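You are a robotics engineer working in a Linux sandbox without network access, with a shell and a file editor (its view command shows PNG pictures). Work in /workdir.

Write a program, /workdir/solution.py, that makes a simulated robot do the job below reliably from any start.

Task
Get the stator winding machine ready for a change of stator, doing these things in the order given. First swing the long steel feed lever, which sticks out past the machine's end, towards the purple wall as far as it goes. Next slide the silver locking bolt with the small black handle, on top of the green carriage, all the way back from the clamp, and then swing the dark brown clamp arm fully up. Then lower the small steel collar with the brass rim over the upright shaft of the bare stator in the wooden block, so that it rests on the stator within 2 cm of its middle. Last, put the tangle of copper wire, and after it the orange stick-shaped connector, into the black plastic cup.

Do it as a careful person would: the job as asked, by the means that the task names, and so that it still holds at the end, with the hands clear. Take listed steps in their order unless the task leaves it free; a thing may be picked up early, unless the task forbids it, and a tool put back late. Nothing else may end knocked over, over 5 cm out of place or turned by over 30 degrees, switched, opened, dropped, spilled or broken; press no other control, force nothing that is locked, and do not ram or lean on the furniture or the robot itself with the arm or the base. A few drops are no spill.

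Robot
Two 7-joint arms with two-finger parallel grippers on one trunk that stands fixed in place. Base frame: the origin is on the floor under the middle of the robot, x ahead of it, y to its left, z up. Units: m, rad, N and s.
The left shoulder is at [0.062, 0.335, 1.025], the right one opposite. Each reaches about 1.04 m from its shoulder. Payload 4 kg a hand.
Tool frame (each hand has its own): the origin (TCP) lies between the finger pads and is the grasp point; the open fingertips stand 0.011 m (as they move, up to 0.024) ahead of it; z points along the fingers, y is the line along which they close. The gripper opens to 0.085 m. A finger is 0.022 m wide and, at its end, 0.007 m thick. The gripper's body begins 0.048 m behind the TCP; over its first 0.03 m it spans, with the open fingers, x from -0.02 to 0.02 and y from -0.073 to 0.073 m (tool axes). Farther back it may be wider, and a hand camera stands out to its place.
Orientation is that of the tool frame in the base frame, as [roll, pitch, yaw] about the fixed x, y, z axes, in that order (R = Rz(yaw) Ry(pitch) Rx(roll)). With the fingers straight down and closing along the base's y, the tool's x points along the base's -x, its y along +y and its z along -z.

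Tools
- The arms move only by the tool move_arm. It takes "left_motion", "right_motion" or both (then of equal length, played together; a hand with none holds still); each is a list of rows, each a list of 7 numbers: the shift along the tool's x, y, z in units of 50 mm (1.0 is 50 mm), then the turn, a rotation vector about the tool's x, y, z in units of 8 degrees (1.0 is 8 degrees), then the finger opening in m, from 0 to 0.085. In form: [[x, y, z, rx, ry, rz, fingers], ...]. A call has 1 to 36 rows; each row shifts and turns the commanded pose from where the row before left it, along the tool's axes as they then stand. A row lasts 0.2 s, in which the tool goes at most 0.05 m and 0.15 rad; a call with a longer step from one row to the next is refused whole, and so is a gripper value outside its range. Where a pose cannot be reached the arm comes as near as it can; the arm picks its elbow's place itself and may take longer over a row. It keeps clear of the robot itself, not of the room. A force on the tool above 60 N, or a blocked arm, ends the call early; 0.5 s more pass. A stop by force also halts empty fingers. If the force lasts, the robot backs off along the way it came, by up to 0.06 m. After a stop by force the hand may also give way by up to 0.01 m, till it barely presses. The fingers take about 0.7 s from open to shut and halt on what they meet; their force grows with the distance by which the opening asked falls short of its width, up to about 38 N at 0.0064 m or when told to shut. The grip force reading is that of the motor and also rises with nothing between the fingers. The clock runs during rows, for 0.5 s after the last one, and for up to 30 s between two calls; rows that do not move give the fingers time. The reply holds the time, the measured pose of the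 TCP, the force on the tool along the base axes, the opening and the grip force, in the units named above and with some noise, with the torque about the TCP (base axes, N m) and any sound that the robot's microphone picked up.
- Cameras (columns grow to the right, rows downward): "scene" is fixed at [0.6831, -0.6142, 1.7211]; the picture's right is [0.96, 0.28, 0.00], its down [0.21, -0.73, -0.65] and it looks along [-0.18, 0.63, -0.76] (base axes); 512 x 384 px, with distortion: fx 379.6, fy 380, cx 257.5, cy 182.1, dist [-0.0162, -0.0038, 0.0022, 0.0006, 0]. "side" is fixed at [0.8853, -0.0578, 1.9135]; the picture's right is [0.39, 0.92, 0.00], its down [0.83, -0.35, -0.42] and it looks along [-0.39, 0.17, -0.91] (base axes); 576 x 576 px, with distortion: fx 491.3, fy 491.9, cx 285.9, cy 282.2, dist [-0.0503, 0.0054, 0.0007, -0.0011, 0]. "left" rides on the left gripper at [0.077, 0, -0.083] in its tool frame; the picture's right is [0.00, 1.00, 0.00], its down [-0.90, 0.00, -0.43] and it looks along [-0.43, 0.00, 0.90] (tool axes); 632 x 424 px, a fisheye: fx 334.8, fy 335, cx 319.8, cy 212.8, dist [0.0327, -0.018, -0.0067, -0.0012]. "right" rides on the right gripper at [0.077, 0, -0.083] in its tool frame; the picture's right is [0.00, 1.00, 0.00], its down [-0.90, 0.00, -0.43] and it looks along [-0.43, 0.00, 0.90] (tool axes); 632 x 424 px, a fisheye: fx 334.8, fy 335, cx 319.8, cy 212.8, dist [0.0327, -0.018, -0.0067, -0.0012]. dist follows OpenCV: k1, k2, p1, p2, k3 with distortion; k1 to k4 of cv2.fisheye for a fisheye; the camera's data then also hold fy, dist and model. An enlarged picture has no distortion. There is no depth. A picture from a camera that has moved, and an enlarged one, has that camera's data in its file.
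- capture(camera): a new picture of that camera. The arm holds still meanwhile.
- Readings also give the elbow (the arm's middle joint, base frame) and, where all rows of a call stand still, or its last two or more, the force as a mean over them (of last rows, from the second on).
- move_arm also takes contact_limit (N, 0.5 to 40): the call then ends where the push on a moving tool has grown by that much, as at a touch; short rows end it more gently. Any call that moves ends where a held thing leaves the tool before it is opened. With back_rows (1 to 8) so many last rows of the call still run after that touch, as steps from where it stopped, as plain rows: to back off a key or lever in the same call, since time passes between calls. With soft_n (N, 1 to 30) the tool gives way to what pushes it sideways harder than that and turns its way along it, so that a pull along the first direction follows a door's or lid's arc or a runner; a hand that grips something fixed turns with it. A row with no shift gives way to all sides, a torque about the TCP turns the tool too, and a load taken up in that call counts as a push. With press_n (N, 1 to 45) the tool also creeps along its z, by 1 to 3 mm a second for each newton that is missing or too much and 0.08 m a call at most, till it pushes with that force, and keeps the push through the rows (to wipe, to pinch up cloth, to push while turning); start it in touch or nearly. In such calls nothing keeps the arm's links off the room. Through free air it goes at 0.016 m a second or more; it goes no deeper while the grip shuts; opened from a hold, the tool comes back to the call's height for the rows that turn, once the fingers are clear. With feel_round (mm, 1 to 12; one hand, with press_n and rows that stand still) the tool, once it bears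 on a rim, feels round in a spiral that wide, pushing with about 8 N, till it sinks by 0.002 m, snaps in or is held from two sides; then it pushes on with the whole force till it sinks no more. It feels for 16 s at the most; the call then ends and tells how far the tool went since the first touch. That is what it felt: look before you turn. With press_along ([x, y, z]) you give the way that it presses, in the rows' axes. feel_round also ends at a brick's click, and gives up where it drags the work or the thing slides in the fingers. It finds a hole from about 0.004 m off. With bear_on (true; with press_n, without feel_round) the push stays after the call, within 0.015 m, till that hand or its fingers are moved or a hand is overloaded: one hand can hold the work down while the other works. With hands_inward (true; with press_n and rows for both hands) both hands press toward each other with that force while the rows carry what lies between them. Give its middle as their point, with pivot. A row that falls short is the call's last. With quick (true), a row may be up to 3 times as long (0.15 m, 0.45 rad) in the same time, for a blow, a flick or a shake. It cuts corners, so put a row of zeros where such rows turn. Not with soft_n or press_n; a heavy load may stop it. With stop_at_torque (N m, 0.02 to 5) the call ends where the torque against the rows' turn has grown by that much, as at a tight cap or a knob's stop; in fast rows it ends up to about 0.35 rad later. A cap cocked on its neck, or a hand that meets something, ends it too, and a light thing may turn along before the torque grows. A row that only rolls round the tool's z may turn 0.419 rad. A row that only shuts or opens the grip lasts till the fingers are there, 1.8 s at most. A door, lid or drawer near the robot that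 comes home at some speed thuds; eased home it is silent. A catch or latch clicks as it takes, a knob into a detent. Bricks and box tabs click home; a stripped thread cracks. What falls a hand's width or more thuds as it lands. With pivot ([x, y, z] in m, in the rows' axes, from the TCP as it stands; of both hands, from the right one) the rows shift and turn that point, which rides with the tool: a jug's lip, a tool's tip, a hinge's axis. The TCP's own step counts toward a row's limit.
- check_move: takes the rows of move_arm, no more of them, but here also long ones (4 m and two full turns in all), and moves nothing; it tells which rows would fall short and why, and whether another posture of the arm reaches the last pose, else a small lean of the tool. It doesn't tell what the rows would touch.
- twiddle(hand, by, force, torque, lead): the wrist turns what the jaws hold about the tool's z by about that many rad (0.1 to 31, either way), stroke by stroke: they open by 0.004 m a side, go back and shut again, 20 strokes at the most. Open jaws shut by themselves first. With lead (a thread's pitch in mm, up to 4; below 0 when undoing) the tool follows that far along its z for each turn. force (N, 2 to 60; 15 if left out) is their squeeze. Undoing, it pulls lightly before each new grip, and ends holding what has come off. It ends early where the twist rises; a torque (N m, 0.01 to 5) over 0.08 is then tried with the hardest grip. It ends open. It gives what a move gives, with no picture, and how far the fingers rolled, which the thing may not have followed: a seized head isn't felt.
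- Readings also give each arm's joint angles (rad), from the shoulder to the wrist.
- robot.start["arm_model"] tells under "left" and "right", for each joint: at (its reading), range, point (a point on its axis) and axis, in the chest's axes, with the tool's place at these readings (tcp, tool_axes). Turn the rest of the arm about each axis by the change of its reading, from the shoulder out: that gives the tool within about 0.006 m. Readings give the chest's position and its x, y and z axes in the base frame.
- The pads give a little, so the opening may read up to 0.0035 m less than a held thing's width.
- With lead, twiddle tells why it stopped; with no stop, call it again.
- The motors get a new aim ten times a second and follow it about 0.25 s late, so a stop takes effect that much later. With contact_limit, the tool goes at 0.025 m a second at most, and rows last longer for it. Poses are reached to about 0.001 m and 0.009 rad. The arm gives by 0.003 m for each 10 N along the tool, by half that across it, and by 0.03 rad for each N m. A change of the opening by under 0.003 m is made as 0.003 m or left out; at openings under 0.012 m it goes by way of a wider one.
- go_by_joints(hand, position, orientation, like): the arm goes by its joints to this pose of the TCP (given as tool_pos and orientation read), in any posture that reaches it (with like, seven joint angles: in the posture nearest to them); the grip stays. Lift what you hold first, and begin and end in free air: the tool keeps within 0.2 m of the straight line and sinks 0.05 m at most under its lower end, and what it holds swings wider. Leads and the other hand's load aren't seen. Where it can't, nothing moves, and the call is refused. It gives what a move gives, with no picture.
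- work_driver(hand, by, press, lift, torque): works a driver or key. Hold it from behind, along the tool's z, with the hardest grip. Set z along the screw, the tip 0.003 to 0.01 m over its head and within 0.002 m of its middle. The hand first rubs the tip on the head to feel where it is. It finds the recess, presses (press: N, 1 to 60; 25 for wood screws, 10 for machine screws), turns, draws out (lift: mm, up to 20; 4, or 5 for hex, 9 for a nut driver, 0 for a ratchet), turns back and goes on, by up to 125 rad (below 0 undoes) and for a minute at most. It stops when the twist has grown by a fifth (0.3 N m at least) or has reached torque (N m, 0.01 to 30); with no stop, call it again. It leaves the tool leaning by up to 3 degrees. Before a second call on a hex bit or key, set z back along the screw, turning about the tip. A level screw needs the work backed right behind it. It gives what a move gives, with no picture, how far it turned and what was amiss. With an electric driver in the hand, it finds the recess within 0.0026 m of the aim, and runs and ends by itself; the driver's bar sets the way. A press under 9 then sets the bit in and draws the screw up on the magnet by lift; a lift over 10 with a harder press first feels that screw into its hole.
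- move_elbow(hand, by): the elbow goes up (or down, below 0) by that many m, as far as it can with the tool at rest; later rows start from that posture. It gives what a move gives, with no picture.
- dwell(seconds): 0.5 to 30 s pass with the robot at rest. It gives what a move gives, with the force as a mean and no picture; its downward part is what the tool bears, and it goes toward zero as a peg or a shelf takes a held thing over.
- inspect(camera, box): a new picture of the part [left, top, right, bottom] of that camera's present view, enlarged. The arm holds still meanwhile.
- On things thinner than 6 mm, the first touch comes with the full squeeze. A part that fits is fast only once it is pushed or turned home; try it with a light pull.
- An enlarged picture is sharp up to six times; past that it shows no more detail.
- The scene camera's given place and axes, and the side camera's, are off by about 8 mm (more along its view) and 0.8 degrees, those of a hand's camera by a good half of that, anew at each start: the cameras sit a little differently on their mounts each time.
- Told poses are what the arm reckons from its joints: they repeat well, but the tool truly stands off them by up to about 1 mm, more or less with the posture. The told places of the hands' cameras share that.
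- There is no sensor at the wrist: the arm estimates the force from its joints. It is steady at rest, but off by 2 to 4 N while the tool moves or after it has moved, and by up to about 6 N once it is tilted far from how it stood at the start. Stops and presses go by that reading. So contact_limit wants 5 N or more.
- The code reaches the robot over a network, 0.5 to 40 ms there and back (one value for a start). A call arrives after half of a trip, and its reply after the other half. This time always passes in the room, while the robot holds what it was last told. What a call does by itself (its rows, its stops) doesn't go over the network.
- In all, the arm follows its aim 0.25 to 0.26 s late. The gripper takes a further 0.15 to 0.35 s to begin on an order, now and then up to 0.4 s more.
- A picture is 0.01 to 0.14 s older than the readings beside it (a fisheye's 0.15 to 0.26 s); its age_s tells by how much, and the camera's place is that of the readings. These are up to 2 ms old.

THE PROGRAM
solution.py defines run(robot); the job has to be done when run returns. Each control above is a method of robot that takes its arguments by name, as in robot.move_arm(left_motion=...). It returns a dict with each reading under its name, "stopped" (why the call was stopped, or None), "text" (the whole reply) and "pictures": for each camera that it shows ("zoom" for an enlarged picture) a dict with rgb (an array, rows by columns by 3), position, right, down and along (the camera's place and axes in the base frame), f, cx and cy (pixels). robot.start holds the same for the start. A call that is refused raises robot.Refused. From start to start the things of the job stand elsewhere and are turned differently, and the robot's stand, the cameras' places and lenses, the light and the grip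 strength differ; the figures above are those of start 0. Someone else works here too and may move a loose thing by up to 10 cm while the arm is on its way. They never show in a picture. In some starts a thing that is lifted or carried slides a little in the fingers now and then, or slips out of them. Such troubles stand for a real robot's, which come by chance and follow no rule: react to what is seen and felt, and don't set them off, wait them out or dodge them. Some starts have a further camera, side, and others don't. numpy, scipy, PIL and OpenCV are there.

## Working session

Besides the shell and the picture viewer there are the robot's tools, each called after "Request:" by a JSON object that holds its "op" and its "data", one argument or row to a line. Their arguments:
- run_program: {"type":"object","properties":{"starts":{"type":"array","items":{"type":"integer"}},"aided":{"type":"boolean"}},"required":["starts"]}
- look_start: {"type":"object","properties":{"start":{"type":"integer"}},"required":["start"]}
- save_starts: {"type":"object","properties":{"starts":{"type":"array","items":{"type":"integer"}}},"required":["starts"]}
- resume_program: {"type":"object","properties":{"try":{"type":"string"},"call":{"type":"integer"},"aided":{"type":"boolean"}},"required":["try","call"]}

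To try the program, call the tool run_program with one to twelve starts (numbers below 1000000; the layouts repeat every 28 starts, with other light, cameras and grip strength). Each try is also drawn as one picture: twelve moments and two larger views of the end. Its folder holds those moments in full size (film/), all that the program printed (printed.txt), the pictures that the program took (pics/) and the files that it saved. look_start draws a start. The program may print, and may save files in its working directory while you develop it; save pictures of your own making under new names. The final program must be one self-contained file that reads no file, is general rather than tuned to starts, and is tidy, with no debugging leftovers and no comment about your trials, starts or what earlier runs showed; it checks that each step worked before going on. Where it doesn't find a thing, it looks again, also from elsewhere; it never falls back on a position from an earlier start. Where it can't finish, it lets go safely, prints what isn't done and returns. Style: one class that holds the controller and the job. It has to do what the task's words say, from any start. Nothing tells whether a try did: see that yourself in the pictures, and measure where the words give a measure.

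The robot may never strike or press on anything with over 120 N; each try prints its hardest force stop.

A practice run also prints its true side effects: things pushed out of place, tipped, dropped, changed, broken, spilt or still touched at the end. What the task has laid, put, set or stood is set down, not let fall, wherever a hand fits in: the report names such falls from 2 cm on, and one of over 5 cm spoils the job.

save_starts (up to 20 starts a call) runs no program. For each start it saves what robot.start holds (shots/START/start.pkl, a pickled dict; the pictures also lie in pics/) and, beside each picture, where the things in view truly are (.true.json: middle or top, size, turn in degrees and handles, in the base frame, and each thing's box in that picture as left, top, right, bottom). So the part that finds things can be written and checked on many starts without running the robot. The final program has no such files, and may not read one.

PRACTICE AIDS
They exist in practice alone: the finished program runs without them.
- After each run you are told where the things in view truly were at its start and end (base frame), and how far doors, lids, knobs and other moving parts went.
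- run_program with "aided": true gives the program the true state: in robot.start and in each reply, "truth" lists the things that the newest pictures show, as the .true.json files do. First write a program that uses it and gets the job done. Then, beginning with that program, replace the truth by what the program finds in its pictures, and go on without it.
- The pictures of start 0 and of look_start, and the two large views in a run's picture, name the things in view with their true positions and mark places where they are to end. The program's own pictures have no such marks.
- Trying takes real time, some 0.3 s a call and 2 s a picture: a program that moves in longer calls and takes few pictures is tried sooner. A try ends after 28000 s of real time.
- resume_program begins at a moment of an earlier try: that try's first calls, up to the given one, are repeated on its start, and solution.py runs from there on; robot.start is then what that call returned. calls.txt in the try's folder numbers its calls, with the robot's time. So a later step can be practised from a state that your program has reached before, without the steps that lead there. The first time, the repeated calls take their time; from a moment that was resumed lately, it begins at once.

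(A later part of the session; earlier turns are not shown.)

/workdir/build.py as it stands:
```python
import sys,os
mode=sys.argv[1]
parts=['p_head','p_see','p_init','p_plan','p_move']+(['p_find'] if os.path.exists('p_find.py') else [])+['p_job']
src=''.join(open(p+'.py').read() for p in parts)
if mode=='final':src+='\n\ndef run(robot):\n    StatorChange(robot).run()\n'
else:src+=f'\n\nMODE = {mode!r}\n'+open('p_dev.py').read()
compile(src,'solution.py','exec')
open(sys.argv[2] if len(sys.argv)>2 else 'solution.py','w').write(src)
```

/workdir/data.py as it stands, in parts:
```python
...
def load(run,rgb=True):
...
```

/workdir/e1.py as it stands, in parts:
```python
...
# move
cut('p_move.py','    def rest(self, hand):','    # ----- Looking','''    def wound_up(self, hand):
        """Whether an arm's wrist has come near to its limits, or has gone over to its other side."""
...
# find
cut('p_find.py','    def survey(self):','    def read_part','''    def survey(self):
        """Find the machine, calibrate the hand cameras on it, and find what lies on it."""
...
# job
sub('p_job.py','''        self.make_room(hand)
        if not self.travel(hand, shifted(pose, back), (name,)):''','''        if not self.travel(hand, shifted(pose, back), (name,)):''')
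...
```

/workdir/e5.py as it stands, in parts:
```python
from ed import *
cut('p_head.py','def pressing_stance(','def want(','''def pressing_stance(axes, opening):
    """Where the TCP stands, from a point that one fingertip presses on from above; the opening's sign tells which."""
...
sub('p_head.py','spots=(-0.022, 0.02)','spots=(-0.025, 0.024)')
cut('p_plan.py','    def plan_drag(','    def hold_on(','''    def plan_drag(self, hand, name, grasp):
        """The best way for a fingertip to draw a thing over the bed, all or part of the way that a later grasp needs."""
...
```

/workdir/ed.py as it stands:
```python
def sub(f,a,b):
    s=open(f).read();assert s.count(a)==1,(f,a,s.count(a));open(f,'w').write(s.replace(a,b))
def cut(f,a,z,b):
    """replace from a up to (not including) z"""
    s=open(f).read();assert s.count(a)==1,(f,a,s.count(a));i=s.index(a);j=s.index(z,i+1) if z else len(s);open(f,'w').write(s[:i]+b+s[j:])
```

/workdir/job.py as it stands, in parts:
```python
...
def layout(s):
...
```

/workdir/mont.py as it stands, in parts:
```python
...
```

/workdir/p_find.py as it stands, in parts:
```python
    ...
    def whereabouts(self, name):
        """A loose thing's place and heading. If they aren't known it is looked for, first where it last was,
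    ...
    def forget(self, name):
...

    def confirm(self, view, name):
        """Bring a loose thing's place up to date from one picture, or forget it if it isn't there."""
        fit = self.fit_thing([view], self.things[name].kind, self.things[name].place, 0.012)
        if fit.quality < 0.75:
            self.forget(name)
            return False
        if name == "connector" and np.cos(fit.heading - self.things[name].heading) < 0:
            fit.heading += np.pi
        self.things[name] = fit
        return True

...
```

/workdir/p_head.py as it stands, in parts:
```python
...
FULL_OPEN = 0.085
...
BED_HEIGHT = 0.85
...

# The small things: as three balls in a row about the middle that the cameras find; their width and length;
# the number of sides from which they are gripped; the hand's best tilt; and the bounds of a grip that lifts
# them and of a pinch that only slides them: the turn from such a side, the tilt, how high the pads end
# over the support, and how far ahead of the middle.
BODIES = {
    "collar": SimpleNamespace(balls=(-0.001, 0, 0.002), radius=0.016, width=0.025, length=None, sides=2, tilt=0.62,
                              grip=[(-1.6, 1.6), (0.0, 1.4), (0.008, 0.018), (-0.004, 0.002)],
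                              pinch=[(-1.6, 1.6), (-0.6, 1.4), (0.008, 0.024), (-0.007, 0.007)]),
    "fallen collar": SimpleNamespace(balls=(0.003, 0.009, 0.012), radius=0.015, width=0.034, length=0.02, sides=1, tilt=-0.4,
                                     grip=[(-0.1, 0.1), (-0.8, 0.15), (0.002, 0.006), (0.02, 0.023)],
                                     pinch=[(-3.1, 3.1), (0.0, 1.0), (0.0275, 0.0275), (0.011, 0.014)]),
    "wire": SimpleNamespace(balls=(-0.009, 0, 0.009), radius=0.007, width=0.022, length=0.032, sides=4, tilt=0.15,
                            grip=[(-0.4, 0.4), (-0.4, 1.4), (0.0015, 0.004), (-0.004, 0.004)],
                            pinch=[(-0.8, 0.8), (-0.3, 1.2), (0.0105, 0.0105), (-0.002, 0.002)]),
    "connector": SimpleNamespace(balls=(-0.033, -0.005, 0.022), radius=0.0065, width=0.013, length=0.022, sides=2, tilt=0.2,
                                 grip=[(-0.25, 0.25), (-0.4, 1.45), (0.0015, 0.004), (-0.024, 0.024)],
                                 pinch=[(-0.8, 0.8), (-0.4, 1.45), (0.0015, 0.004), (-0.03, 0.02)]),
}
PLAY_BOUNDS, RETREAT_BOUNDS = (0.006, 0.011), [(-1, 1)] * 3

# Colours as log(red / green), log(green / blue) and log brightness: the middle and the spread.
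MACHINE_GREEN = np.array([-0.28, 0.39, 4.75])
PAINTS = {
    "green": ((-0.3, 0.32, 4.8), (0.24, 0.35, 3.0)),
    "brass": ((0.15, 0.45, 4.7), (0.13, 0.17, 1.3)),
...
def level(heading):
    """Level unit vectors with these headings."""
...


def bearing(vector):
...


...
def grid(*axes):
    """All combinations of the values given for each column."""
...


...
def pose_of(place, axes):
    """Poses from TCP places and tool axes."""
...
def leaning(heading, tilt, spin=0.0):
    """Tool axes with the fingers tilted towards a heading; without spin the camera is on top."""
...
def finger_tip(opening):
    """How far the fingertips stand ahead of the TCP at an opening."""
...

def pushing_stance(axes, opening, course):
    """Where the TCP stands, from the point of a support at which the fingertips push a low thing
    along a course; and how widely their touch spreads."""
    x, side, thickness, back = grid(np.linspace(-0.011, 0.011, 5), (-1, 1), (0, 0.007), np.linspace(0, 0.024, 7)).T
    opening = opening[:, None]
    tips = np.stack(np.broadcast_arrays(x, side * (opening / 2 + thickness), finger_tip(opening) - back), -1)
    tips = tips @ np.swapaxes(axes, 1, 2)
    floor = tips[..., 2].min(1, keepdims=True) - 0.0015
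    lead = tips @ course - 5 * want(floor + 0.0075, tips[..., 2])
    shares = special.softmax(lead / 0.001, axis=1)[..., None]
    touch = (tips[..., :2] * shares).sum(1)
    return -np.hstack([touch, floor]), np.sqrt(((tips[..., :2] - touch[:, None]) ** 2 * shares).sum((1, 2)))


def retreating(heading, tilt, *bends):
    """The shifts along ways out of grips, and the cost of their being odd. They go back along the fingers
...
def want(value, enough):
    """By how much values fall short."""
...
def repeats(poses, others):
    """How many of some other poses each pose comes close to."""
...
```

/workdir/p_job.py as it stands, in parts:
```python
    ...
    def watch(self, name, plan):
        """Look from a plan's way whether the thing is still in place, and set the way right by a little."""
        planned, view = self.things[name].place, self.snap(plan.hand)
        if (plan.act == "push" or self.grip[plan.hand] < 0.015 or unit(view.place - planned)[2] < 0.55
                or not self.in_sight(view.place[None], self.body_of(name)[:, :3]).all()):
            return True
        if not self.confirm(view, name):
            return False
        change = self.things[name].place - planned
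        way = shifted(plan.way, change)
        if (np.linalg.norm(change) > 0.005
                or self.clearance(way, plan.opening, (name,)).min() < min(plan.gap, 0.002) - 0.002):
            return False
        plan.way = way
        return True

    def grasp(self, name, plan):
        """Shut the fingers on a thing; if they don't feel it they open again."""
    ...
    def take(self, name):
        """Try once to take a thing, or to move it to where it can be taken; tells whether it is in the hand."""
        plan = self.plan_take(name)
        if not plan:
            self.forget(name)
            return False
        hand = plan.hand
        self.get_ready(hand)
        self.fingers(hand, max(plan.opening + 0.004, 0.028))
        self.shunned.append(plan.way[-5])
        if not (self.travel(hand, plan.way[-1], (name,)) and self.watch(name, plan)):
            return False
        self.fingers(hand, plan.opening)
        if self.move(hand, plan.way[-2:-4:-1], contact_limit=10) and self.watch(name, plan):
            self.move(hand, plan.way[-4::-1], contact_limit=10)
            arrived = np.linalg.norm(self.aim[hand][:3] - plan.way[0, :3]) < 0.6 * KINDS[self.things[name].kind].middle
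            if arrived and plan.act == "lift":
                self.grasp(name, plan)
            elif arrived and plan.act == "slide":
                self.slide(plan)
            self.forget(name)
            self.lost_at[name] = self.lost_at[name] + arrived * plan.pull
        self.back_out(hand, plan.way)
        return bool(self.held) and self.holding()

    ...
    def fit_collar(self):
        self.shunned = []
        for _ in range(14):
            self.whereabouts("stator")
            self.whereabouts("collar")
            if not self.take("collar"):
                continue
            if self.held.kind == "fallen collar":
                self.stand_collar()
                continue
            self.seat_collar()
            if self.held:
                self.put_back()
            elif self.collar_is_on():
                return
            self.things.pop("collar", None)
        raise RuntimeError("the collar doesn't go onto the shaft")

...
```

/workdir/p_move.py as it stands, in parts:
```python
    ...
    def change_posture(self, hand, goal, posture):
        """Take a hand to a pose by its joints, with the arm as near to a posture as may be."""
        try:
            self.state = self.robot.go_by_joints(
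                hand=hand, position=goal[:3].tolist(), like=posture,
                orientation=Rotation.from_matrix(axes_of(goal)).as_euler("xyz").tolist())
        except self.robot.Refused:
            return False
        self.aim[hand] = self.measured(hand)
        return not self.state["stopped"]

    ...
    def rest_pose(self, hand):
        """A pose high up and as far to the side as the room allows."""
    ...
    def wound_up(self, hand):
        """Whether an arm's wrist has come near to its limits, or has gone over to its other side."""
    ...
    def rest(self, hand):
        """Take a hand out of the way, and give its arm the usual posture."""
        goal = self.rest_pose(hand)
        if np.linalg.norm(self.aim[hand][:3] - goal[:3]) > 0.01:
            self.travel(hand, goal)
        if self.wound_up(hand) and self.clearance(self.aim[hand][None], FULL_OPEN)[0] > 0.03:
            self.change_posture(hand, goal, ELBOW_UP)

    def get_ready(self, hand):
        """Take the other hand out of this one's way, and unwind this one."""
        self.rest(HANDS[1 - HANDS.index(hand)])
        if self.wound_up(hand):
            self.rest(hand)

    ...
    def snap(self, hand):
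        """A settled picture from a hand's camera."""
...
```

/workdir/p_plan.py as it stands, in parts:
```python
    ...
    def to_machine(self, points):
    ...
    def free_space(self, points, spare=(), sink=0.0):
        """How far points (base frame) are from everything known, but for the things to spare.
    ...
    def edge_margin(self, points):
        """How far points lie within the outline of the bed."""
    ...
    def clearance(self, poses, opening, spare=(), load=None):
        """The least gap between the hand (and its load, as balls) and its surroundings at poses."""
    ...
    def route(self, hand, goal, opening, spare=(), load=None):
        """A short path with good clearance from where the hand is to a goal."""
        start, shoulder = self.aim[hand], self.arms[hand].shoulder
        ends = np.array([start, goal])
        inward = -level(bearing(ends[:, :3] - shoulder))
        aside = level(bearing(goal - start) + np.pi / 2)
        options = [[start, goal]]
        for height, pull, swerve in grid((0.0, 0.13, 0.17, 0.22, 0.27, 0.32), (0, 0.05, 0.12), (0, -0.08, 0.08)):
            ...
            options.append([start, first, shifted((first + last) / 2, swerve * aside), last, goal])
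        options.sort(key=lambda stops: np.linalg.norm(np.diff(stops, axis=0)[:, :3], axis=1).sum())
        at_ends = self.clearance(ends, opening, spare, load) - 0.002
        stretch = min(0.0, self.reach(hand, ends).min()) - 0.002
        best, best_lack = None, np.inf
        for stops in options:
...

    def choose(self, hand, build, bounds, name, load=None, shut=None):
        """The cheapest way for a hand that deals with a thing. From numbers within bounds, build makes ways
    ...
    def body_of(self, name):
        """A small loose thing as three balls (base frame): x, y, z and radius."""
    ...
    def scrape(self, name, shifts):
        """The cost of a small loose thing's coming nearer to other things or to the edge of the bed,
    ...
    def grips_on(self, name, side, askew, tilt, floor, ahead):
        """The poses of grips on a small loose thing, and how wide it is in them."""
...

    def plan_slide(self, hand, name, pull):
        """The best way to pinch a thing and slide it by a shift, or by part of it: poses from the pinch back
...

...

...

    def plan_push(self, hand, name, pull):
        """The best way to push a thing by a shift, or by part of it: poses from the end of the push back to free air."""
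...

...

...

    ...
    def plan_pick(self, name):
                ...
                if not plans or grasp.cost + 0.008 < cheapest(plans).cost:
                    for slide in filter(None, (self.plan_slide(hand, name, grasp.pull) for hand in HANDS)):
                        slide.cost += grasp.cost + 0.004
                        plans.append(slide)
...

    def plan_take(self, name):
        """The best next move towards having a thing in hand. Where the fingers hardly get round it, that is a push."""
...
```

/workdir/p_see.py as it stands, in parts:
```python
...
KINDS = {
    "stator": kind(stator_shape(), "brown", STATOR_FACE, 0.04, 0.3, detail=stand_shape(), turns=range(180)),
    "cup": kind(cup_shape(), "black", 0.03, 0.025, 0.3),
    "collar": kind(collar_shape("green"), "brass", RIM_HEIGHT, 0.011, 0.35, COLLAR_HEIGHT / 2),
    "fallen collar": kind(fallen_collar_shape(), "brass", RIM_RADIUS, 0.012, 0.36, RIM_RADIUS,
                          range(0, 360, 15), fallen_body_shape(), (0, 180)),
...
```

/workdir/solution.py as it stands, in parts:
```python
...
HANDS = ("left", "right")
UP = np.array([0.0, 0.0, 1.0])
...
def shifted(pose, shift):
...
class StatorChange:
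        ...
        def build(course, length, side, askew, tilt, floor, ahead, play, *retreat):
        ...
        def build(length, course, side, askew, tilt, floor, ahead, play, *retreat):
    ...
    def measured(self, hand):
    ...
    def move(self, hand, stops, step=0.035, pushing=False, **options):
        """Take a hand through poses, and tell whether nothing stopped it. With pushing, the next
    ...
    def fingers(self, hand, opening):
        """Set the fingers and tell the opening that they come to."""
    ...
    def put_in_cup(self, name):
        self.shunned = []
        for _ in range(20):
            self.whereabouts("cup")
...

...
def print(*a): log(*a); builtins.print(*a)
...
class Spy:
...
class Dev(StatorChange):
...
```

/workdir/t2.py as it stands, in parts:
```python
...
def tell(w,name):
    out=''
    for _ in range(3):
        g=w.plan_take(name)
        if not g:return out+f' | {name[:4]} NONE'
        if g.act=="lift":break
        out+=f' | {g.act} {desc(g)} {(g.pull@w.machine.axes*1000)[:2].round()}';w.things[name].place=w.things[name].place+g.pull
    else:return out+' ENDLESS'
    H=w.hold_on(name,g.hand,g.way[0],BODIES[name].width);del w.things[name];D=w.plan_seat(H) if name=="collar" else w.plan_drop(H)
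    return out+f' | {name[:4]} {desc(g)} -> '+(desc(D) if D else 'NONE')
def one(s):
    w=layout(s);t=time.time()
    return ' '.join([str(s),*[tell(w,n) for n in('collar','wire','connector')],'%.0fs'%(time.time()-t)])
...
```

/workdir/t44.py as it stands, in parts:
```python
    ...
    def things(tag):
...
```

```bash
cd /workdir && for r in 026_start11 026_start13 026_start14 027_start24 029_start43 037_start61 045_start89; do echo "== $r"; grep -B12 -m1 "holding  False" runs/$r/log.txt | grep "confirm\|plan_take" | tail -1 | cut -c1-120; grep -A400 -m1 "holding  False" runs/$r/log.txt | grep -m1 "find collar" | cut -c1-140; done
cat > grip.py <<'E'
import sys,os
os.system('python3 build.py dev')
open('solution.py','a').write(f'''
def run(robot):
    S = robot.start
    import json
    spy = Spy(robot); spy.start = dict(S, **{ {k: __import__('pickle').load(open('shots/97/start.pkl','rb'))[k] for k in ('arm_model','chest position')}!r})
    job = Dev(spy)
    job.grip = {{h: S[h + '_opening'] for h in HANDS}}
    builtins.print(job.fingers('left', {sys.argv[1]}), job.state['left_gripper_force'], job.aim['left'])
    p = job.aim['left']
    job.move('left', shifted(p, np.outer([0.015, 0.03, 0.055, 0.085], UP)), step=0.015)
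    builtins.print(job.state['stopped'], job.state['left_opening'], job.measured('left') - p)
    job.move('left', [shifted(p, 0.15 * UP)], step=0.025)
    builtins.print(job.state['stopped'], job.state['left_opening'], job.measured('left') - p)
    robot.dwell(seconds=1.5); robot.capture(camera='left')
''')
E
python3 grip.py 0.0205
```

```text
== 026_start11
* confirm collar True  TRUE [0.665, 0.099, 0.865] yaw-45.0 tilt0 err[ 1.4 -2.3  0. ] 
* find collar True <[0.6649 0.0929 0.865 ] h0 q0.72> TRUE [0.665, 0.093, 0.865] yaw-46.0 tilt0 err[-0.1 -0.1  0. ] 
== 026_start13
* confirm collar True  TRUE [0.675, 0.076, 0.865] yaw44.0 tilt0 err[-0.8  4.   0. ] 
* find collar True <[0.6738 0.0816 0.865 ] h0 q0.73> TRUE [0.675, 0.078, 0.865] yaw33.0 tilt0 err[-1.2  3.6  0. ] 
== 026_start14
* confirm collar True  TRUE [0.648, 0.101, 0.865] yaw-31.0 tilt0 err[-1.2  1.8  0. ] 
* find collar True <[0.6474 0.1028 0.865 ] h0 q0.71> TRUE [0.648, 0.102, 0.865] yaw-48.0 tilt0 err[-0.6  0.8  0. ] 
== 027_start24
* confirm collar True  TRUE [0.683, 0.088, 0.865] yaw57.0 tilt0 err[ 1.1 -1.3  0. ] 
* find collar True <[0.6771 0.0823 0.865 ] h0 q0.72> TRUE [0.678, 0.083, 0.865] yaw56.0 tilt0 err[-0.9 -0.7  0. ] 
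== 029_start43
* confirm collar True  TRUE [0.694, 0.199, 0.865] yaw-45.0 tilt0 err[0.2 0.4 0. ] 
* find collar True <c[0.692  0.1996 0.865 ] h0 q1.71> TRUE [0.692, 0.199, 0.865] yaw-47.0 tilt0 err[0.  0.6 0. ] 
== 037_start61
* confirm collar True  TRUE [0.763, 0.127, 0.865] yaw-45.0 tilt0 err[-1.2 -0.6  0. ] 
* find collar False  TRUE [0.816, 0.096, 0.864] yaw-98.0 tilt101 
== 045_start89
* confirm collar True  TRUE [0.763, 0.127, 0.865] yaw-45.0 tilt0 err[-0.5  0.4  0. ] 
* find collar True <c[0.7557 0.1373 0.865 ] h0 q1.40> TRUE [0.756, 0.137, 0.865] yaw-43.0 tilt0 err[-0.3  0.3  0. ] 
```

Request:
{"op": "resume_program", "data": {
  "try": "048_start97",
  "call": 95
}}

```text
start 97: the program ran to its end; ended at 234 s after 5 calls; force stops 0; side effects: shaft collar tipped; shaft collar was dropped, not set down; shaft spacer collar was let fall 8 cm into its place; picture: runs/051_start97/film.png
truly, at the start (base frame, m): feed lever middle [0.565, -0.142, 0.932], turned to 56.0 degrees (shut 0.0, open 56.0); clamp locking bolt middle [0.841, 0.195, 1.04], slid to 0.055 (shut 0.0, open 0.055); shaft clamp middle [0.879, 0.243, 1.025], turned to -0.0 degrees (shut 0.0, open 115.0); shaft spacer collar middle [0.675, 0.077, 0.865], turned 44.0 degrees; bare stator middle [0.542, 0.033, 0.981], turned -45.0 degrees; copper wire wad middle [0.683, 0.245, 0.855], turned -45.0 degrees; canopy black top [0.63, 0.157, 0.854], turned -45.0 degrees; orange lead connector middle [0.573, -0.132, 0.856], turned -45.0 degrees; wooden stator stand middle [0.542, 0.033, 0.9], turned 45.0 degrees; fan canopy middle [0.63, 0.157, 0.87], turned -45.0 degrees
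truly, at the end (base frame, m): feed lever middle [0.638, -0.228, 0.932], turned to 0.0 degrees (shut 0.0, open 56.0); clamp locking bolt middle [0.752, 0.107, 1.04], slid to 0.0 (shut 0.0, open 0.055); shaft clamp middle [0.793, 0.158, 1.045], turned to 115.0 degrees (shut 0.0, open 115.0); shaft spacer collar middle [0.748, 0.083, 0.864], turned -78.0 degrees; bare stator middle [0.542, 0.033, 0.981], turned -45.0 degrees; copper wire wad middle [0.683, 0.245, 0.855], turned -45.0 degrees; canopy black top [0.63, 0.157, 0.854], turned -45.0 degrees; orange lead connector middle [0.573, -0.132, 0.856], turned -45.0 degrees; fan canopy middle [0.63, 0.157, 0.87], turned -45.0 degrees; stator slide middle [0.817, 0.127, 0.912], slid to 0.0 (shut 0.0, open 0.07); wooden stator stand middle [0.542, 0.033, 0.9], turned 45.0 degrees; open ball bearing middle [0.799, -0.08, 0.948], turned -25.0 degrees; open ball bearing middle [0.799, -0.08, 0.928], turned -45.0 degrees; spanner middle [0.764, 0.22, 0.854], turned 45.0 degrees; machine oil bottle middle [0.947, 0.064, 0.917], turned -45.0 degrees; sealed varnish bottle middle [0.924, -0.104, 0.985], turned -126.0 degrees
truly, parts that move: feed lever turns from 0 (shut) to 56 (open) degrees: 56 at the start, -0 to 56 on the way, 0 at the end; clamp locking bolt slides from 0 (shut) to 55 (open) mm: 55 at the start, -0 to 55 on the way, 0 at the end; shaft clamp turns from 0 (shut) to 115 (open) degrees: -0 at the start, -0 to 115 on the way, 115 at the end; stator slide slides from 0 (shut) to 70 (open) mm: 70 at the start, -0 to 70 on the way, 0 at the end; winding flyer turns from 0 (shut) to 360 (open) degrees: 0 at the start, 0 to 0 on the way, 0 at the end
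0.0244 18.5 [ 0.6733  0.0822  0.8841  0.0967 -0.4937 -1.3876]
stopped in row 8 (left hand): the held thing left the tool; the commanded pose is now the measured one 0.0204 [ 0.      0.0009  0.0857  0.0012 -0.0008  0.0003]
None 0.0204 [-0.0004 -0.0003  0.1493  0.001   0.0002  0.0003]
```

```bash
cd /workdir && mkdir -p good2 && cp p_*.py good2/ && python3 - <<'E'
from ed import *
# --- bodies
cut('p_head.py','# The small things: as three balls','PLAY_BOUNDS','''# The small things: as three balls in a row about the middle that the cameras find; their width and length;
# the number of sides from which they are gripped; the hand's best tilt; and the bounds of a grip that lifts
# them and of a pinch that only slides them: the turn from such a side, the tilt, how high the pads end
# over the support, and how far ahead of the middle. Some can be dragged under the shut fingertips: their
# back is the height at which these bear, and how far ahead of the middle.
BODIES = {
    "collar": SimpleNamespace(
        balls=(-0.001, 0, 0.002), radius=0.016, width=0.025, length=None, sides=2, tilt=0.62,
        grip=[(-1.6, 1.6), (0.0, 1.4), (0.008, 0.018), (-0.004, 0.002)],
        pinch=[(-1.6, 1.6), (-0.6, 1.4), (0.008, 0.024), (-0.007, 0.007)], back=None),
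    "fallen collar": SimpleNamespace(
        balls=(0.003, 0.009, 0.012), radius=0.015, width=0.034, length=0.02, sides=1, tilt=-0.4,
        grip=[(-0.1, 0.1), (-0.8, 0.15), (0.002, 0.006), (0.02, 0.023)],
        pinch=None, back=(0.0275, (0.011, 0.014))),
    "wire": SimpleNamespace(
        balls=(-0.009, 0, 0.009), radius=0.007, width=0.022, length=0.032, sides=4, tilt=0.15,
        grip=[(-0.4, 0.4), (-0.4, 1.4), (0.0015, 0.004), (-0.004, 0.004)],
        pinch=None, back=(0.0105, (-0.002, 0.002))),
    "connector": SimpleNamespace(
        balls=(-0.033, -0.005, 0.022), radius=0.0065, width=0.013, length=0.022, sides=2, tilt=0.2,
        grip=[(-0.25, 0.25), (-0.4, 1.45), (0.0015, 0.004), (-0.024, 0.024)],
        pinch=[(-0.8, 0.8), (-0.4, 1.45), (0.0015, 0.004), (-0.03, 0.02)], back=(0.0135, (-0.021, 0.021))),
}
''')
sub('p_head.py','def pushing_stance(','''def bearing_stance(axes):
    """Where the TCP stands, from the point on which the lowest part of the shut fingertips bears."""
    corners = grid((-0.011, 0.011), (-0.007, 0.007), (finger_tip(0.0),)) @ np.swapaxes(axes, 1, 2)
    return -(corners * special.softmax(-corners[..., 2:] / 0.0003, axis=1)).sum(1)


def pushing_stance(''')
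cut('p_plan.py','    def plan_slide(','    def plan_push(','''    def plan_slide(self, hand, name, pull, touch, bounds, shut=None):
        """The best way to slide a thing by a shift, or by part of it: poses from the touch back to free air.
        From the pulls and from numbers within bounds, touch makes poses, their costs and their openings."""
        far = np.linalg.norm(pull)

        def build(length, course, *numbers):
            pulls = (length[:, None] * level(course))[:, None] * np.linspace(0, 1, 4)[:, None]
            poses, costs, openings = touch(pulls[:, -1], *numbers[:-3])
            tilt = np.linalg.norm(poses[:, 3:5], axis=1)
            shifts, oddness = retreating(bearing(poses[:, 3:]), tilt, *numbers[-3:])
            costs = (costs + 0.12 * np.linalg.norm(pull - pulls[:, -1], axis=1) + 2 * self.scrape(name, pulls)
                     + 0.001 * tilt + oddness / 2 + 0.006 * repeats(poses, self.shunned))
            return shifted(poses[:, None], np.hstack([shifts, pulls[:, 1:-1], pulls[:, -1:] + shifts])), costs, openings

        pulls = [(min(far, 0.015), far), bearing(pull) + np.array([-0.8, 0.8])]
        plan = self.choose(hand, build, pulls + bounds + RETREAT_BOUNDS, name, shut=shut)
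        if plan:
            plan.act, plan.way, plan.pull = "slide", plan.way[:5], plan.numbers[0] * level(plan.numbers[1])
        return plan

    def plan_pinch(self, hand, name, pull):
        """The best way to slide a thing in a pinch that might not lift it."""
        body = BODIES[self.things[name].kind]

        def touch(_, side, askew, tilt, floor, ahead, play):
            poses, width = self.grips_on(name, side, askew, tilt, floor, ahead)
            costs = 0.1 * (width - body.width + np.abs(ahead)) + 0.3 * floor + 0.4 * want(play, 0.011)
            return poses, costs, width + play

        return body.pinch and self.plan_slide(hand, name, pull, touch, [(0, 1), *body.pinch, PLAY_BOUNDS], body.width)

    def plan_drag(self, hand, name, pull):
        """The best way to slide a thing under an edge of the shut fingertips. A round thing needs that
        edge across it, and rolls out from under it if it is drawn far to the side."""
        thing = self.things[name]
        body, rolls = BODIES[thing.kind], name != "wire"

        def touch(pulls, askew, tilt, quarters, ahead):
            axes = leaning(thing.heading + askew, tilt, np.round(quarters) * np.pi / 2)
            spots = thing.place + (body.back[0] - KINDS[thing.kind].middle) * UP + ahead[:, None] * level(thing.heading)
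            rolling = (0.03 * want(np.abs(np.cos(askew)), 0.7) * np.minimum(tilt / 0.1, 1)
                       + 0.15 * want(0.012, np.abs(pulls @ level(thing.heading + np.pi / 2))))
            costs = 0.006 + 0.05 * np.abs(ahead) + 0.002 * np.abs(np.round(quarters)) + rolls * rolling
            return pose_of(spots + bearing_stance(axes), axes), costs, np.zeros(len(tilt))

        return body.back and self.plan_slide(hand, name, pull, touch, [(-4, 4), (0, 1.35), (-1.4, 1.4), body.back[1]])

''')
sub('p_plan.py','''                    for slide in filter(None, (self.plan_slide(hand, name, grasp.pull) for hand in HANDS)):
''','''                    slides = [plan(hand, name, grasp.pull) for plan in (self.plan_pinch, self.plan_drag) for hand in HANDS]
                    for slide in filter(None, slides):
''')
# --- routes
sub('p_plan.py','''        options.sort(key=lambda stops: np.linalg.norm(np.diff(stops, axis=0)[:, :3], axis=1).sum())
''','''        options.sort(key=lambda stops: np.linalg.norm(np.diff(stops, axis=0)[:, :3], axis=1).sum())
        options += [[start, *(np.append(stop[:3], end[3:]) for stop in stops[1:-1]), goal]
                    for stops in options[1:] for end in ends]
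''')
sub('p_move.py','''        if self.wound_up(hand) and self.clearance(self.aim[hand][None], FULL_OPEN)[0] > 0.03:
''','''        if self.wound_up(hand):
''')
sub('p_move.py','''        """Take a hand to a pose by its joints, with the arm as near to a posture as may be."""
        try:''','''        """Take a hand to a pose by its joints, with the arm as near to a posture as may be.
        The hand swings wide in that, so it is done only from high over the bed."""
        if self.aim[hand][2] < BED_HEIGHT + 0.27:
            return False
        try:''')
# --- watching
sub('p_job.py','''        planned, view = self.things[name].place, self.snap(plan.hand)
''','''        thing, view = self.things[name], self.snap(plan.hand)
        planned = thing.place
''')
sub('p_job.py','''        if not self.confirm(view, name):
            return False
        change =''','''        found_again = np.linalg.norm(planned - self.lost_at.get(name, np.inf)) < 0.004
        if not self.confirm(view, name):
            if found_again:
                self.things[name] = thing
            return found_again
        change =''')
sub('p_find.py','''        if fit.quality < 0.75:
            self.forget(name)
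            return False
        if name == "connector" and np.cos(fit.heading - self.things[name].heading) < 0:
            fit.heading += np.pi
''','''        flipped = name in BODIES and np.cos(fit.heading - self.things[name].heading) < 0
        if fit.quality < 0.75 or flipped and fit.kind == "fallen collar":
            self.forget(name)
            return False
        fit.heading += flipped * np.pi
''')
sub('p_job.py','''        plan = self.plan_take(name)
        if not plan:
            self.forget(name)
            return False
        hand = plan.hand
''','''        for _ in range(3):
            self.whereabouts(name)
            plan = self.plan_take(name)
            if plan:
                break
            self.forget(name)
        else:
            raise RuntimeError(f"neither hand gets at the {name}")
        hand = plan.hand
''')
sub('p_job.py','''            self.whereabouts("stator")
            self.whereabouts("collar")
''','''            self.whereabouts("stator")
''')
E
cat > t56.py <<'E'
from job import *
import time,sys
np.set_printoptions(suppress=True,precision=3,linewidth=200)
def show(p):
    if not p:return None
    return f"{p.act} {p.hand} c{p.cost*1e3:.1f} gap{p.gap*1e3:.1f} o{p.opening:.3f} pull{p.pull@J.machine.axes} at{J.to_machine(p.way[0,:3])} lean{p.way[0,3:]}"
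J=layout(93);J.aim['left']=np.array([0.517,-0.072,0.919,1.13,-0.087,0.795]);t=time.time();print(J.route('left',J.rest_pose('left'),0.036),time.time()-t)
for s,name,p,kind,h in [(93,'connector',(0.671,-0.069),'connector',np.radians(45))]:
    J=layout(s);J.things[name]=SimpleNamespace(kind=kind,place=np.array([*p,0.85+KINDS[kind].middle]),heading=h)
    t=time.time();print(s,J.to_machine(J.things[name].place),show(J.plan_take(name)),time.time()-t)
for s in (2,5,6,9,10,11,13,22):
    J=layout(s);J.things.pop('collar');t=time.time();print(s,show(J.plan_take('wire')),round(time.time()-t))
E
OMP_NUM_THREADS=1 python3 t56.py; grep -h "plan_take wire.*slide" runs/045*/log.txt runs/037*/log.txt | cut -c1-150; grep -h "right_tool_pos\|left_tool_pos" /dev/null; python3 - <<'E'
import pickle,glob
z=[]
for f in glob.glob('shots/*/start.pkl'):
    S=pickle.load(open(f,'rb'));z+=[S['left_tool_pos'][2],S['right_tool_pos'][2]]
print(len(z),min(z),max(z))
E
```

```text
[array([ 0.517, -0.072,  1.02 ,  0.141,  0.051,  0.349]), array([0.503, 0.206, 1.112, 0.141, 0.051, 0.349]), array([0.488, 0.484, 1.205, 0.141, 0.051, 0.349]), array([0.488, 0.484, 1.205, 0.141, 0.051, 0.349])] 0.04857683181762695
93 [-0.025  0.042  0.006] slide left c31.2 gap6.1 o0.000 pull[-0.036  0.012  0.   ] at[-0.063  0.046  0.03 ] lean[ 0.958  0.579 -1.027] 16.374484062194824
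2 slide left c14.2 gap7.0 o0.000 pull[-0.017 -0.002  0.   ] at[0.261 0.255 0.035] lean[ 0.     0.    -0.727] 11
5 slide left c13.1 gap7.0 o0.000 pull[-0.01  -0.003  0.   ] at[0.256 0.254 0.037] lean[ 0.307 -0.01  -0.033] 11
6 lift left c13.0 gap2.9 o0.049 pull[0. 0. 0.] at[0.246 0.258 0.029] lean[ 0.3   -0.092 -0.298] 10
9 slide left c12.1 gap7.0 o0.000 pull[-0.013 -0.002  0.   ] at[0.257 0.255 0.035] lean[ 0.    0.   -0.02] 12
10 slide left c13.1 gap7.0 o0.000 pull[-0.012 -0.002  0.   ] at[0.257 0.254 0.037] lean[0.352 0.097 0.269] 12
11 slide right c13.9 gap7.0 o0.000 pull[-0.02   0.003  0.   ] at[0.263 0.256 0.037] lean[0.329 0.311 0.757] 12
13 slide left c11.8 gap7.0 o0.000 pull[-0.013 -0.003  0.   ] at[0.257 0.256 0.035] lean[ 0.    0.   -0.02] 12
22 slide left c12.8 gap7.0 o0.000 pull[-0.017 -0.     0.   ] at[0.262 0.255 0.035] lean[ 0.     0.    -0.885] 10
* plan_take wire <left [0.723, 0.212, 0.885, 0.005, -0.007, -0.941] o0.000 gap7.0 c10.8 slide [-0.0108 -0.0112  0.    ]>   
* plan_take wire <left [0.752, 0.243, 0.887, 0.282, -0.389, -0.944] o0.000 gap7.0 c9.4 slide [-0.0071 -0.0082  0.    ]>   
* plan_take wire <left [0.712, 0.22, 0.881, 0.355, -0.157, -0.417] o0.047 gap6.1 c12.3 slide [-0.0118 -0.0117  0.    ]>   
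* plan_take wire <left [0.716, 0.217, 0.882, 0.33, -0.067, -0.2] o0.045 gap6.1 c13.6 slide [-0.0156 -0.0094  0.    ]>   
* plan_take wire <left [0.711, 0.288, 0.882, 0.377, -0.127, -0.326] o0.047 gap7.0 c10.5 slide [-0.0106 -0.0108  0.    ]>   
* plan_take wire <left [0.645, 0.221, 0.883, 0.342, -0.11, -0.31] o0.046 gap7.0 c12.5 slide [-0.0171 -0.0111  0.    ]>   
* plan_take wire <left [0.674, 0.253, 0.882, 0.368, -0.111, -0.293] o0.046 gap7.0 c11.4 slide [-0.0083 -0.0112  0.    ]>   
* plan_take wire <left [0.683, 0.229, 0.877, -0.037, -0.015, 0.398] o0.050 gap4.7 c16.5 slide [-0.0058 -0.022   0.    ]>   
* plan_take wire <left [0.679, 0.257, 0.881, 0.382, -0.147, -0.366] o0.047 gap6.7 c12.2 slide [-0.0124 -0.0136  0.    ]>   
86 1.1765 1.2269
```

```bash
cd /workdir && python3 - <<'E'
from ed import *
sub('p_plan.py','''            costs = 0.006 + 0.05 * np.abs(ahead) + 0.002 * np.abs(np.round(quarters)) + rolls * rolling
''','''            costs = 0.003 + rolls * (0.003 + rolling) + 0.05 * np.abs(ahead) + 0.002 * np.abs(np.round(quarters))
''')
E
python3 pm.py 048_start93 205 232 | cut -c1-60; python3 res2.py 048_start93 "job.things.pop('collar'); job.things.pop('wire'); job.forget('connector'); job.put_in_cup('connector')" && sed -i "s/for _ in range(20):/for _ in range(5):/" solution.py
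cat > cov.py <<'E'
# cov.py kind n seed : planner coverage for displaced things
from job import *
import time,sys
np.set_printoptions(suppress=True,precision=3,linewidth=200)
kind,n,seed=sys.argv[1],int(sys.argv[2]),int(sys.argv[3]);name=kind.split()[-1];rng=np.random.default_rng(seed)
def show(p):
    if not p:return None
    return f"{p.act} {p.hand} c{p.cost*1e3:.1f} gap{p.gap*1e3:.1f} o{p.opening:.3f} pull{(p.pull@J.machine.axes)[:2]} tilt{np.linalg.norm(p.way[0,3:5]):.2f}"
k=0
while k<n:
    s=int(rng.integers(28));J=layout(s);J.first_seen={name:J.things[name].place}
    if name=='connector':J.things.pop('collar')
    p=J.things[name].place+rng.uniform(0.03,0.09)*level(rng.uniform(0,7));p[2]=0.85+KINDS[kind].middle
    h=rng.uniform(0,6.28) if kind=='fallen collar' else J.things[name].heading
    J.things[name]=SimpleNamespace(kind=kind,place=p,heading=h);b=J.body_of(name)
    if (J.free_space(b[:,:3],(name,),1.0)-b[:,3]).min()<0.002 or J.edge_margin(p)<0.015:continue
    k+=1;t=time.time();print(s,J.to_machine(p)[:2],round(np.degrees(h)-45)%360,show(J.plan_take(name)),round(time.time()-t),flush=True)
E
OMP_NUM_THREADS=1 nohup python3 cov.py "fallen collar" 30 1 > cov_f.txt 2>&1 &
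```

```text
206 403.3 239_left.png [0.559, -0.102, 1.1067] [0.3182, 0.15
210 418.6 244_right.png [0.6413, -0.1135, 1.1799] [-0.2227, 
213 423.3 247_right.png [0.5569, -0.1153, 1.1044] [0.0777, 0
216 427.6 250_right.png [0.5294, -0.3014, 0.9723] [0.2907, 0
219 431.0 253_right.png [0.4781, -0.1847, 1.0504] [0.5671, 0
223 449.0 258_left.png [0.5159, -0.0727, 1.0913] [0.3144, -0
226 453.7 261_left.png [0.5536, -0.0852, 1.1046] [0.0758, -0
229 457.7 264_left.png [0.4506, -0.1251, 1.0512] [0.5549, 0.
232 462.5 267_left.png [0.5599, -0.1011, 1.1065] [0.3062, 0.
{'left': [0.0012481049642723966, -0.0020851709177977947, 0.016987438351829035, -0.0018054411786007942, -0.006387466612056055, 0.0027484768904198834], 'right': [-0.0009714934683303218, 0.00047167819259414387, 0.0010624718630365942, -0.003052288812454718, -0.004706508169994522, -0.0014518999348097704]} {'stator': ([0.578, 0.07, 0.85], 0.7853981633974483), 'cup': ([0.667, 0.193, 0.85], -0.7853981633974483), 'collar': ([0.73, 0.165, 0.865], -0.7853981633974483), 'wire': ([0.72, 0.282, 0.8554999999999999], -0.7853981633974483), 'connector': ([0.609, -0.096, 0.8564999999999999], 0.7853981633974483)}
```

```bash
cd /workdir && python3 pm.py 048_start93 170 205 | cut -c1-60
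```

```text
175 353.0 206_left.png [0.7304, 0.1832, 1.0453] [-0.3223, 0.
182 363.9 214_left.png [0.6431, 0.214, 1.0625] [-0.0021, 0.0
185 370.2 217_left.png [0.642, 0.2385, 1.0996] [0.0769, -0.3
189 380.0 221_left.png [0.6074, -0.0936, 1.0758] [0.1548, 0.
193 385.7 226_left.png [0.6101, -0.0936, 1.0218] [0.1547, 0.
197 390.9 230_left.png [0.5525, -0.0838, 1.1057] [0.0804, -0
200 393.9 233_left.png [0.6657, -0.0872, 1.1066] [-0.3426, 0
203 398.5 236_left.png [0.4028, -0.0791, 1.1043] [0.595, 0.1
```

Request:
{"op": "resume_program", "data": {
  "try": "048_start93",
  "call": 194,
  "aided": true
}}

```text
start 93: the program ran to its end; ended at 844 s after 198 calls; force stops 0; side effects: none; picture: runs/052_start93/film.png
truly, at the start (base frame, m): feed lever middle [0.6, -0.107, 0.932], turned to 56.0 degrees (shut 0.0, open 56.0); clamp locking bolt middle [0.876, 0.23, 1.04], slid to 0.055 (shut 0.0, open 0.055); shaft clamp middle [0.914, 0.279, 1.025], turned to -0.0 degrees (shut 0.0, open 115.0); shaft spacer collar middle [0.73, 0.165, 0.865], turned -45.0 degrees; bare stator middle [0.578, 0.07, 0.981], turned -45.0 degrees; copper wire wad middle [0.72, 0.282, 0.855], turned -45.0 degrees; canopy black top [0.667, 0.193, 0.854], turned -45.0 degrees; orange lead connector middle [0.609, -0.096, 0.856], turned -45.0 degrees; wooden stator stand middle [0.578, 0.07, 0.9], turned 45.0 degrees
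truly, at the end (base frame, m): feed lever middle [0.673, -0.193, 0.932], turned to 0.0 degrees (shut 0.0, open 56.0); clamp locking bolt middle [0.788, 0.142, 1.04], slid to 0.0 (shut 0.0, open 0.055); shaft clamp middle [0.828, 0.193, 1.045], turned to 115.0 degrees (shut 0.0, open 115.0); shaft spacer collar middle [0.578, 0.07, 0.993], turned -50.0 degrees; bare stator middle [0.578, 0.07, 0.981], turned -45.0 degrees; copper wire wad middle [0.664, 0.192, 0.859], turned -15.0 degrees; canopy black top [0.667, 0.193, 0.854], turned -45.0 degrees; orange lead connector middle [0.667, -0.065, 0.856], turned -34.0 degrees
truly, parts that move: feed lever turns from 0 (shut) to 56 (open) degrees: 56 at the start, -0 to 56 on the way, 0 at the end; clamp locking bolt slides from 0 (shut) to 55 (open) mm: 55 at the start, -0 to 55 on the way, 0 at the end; shaft clamp turns from 0 (shut) to 115 (open) degrees: -0 at the start, -0 to 115 on the way, 115 at the end; stator slide slides from 0 (shut) to 70 (open) mm: 70 at the start, -0 to 70 on the way, 0 at the end; winding flyer turns from 0 (shut) to 360 (open) degrees: 0 at the start, 0 to 0 on the way, 0 at the end
origin [ 0.718 -0.081  0.85 ]
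Traceback (most recent call last):
  File "solution.py", line 1768, in run
    job.things.pop('collar'); job.things.pop('wire'); job.forget('connector'); job.put_in_cup('connector')
                                                                               ~~~~~~~~~~~~~~^^^^^^^^^^^^^
  File "solution.py", line 1640, in put_in_cup
    raise RuntimeError(f"the {name} doesn't get into the cup")
RuntimeError: the connector doesn't get into the cup
```

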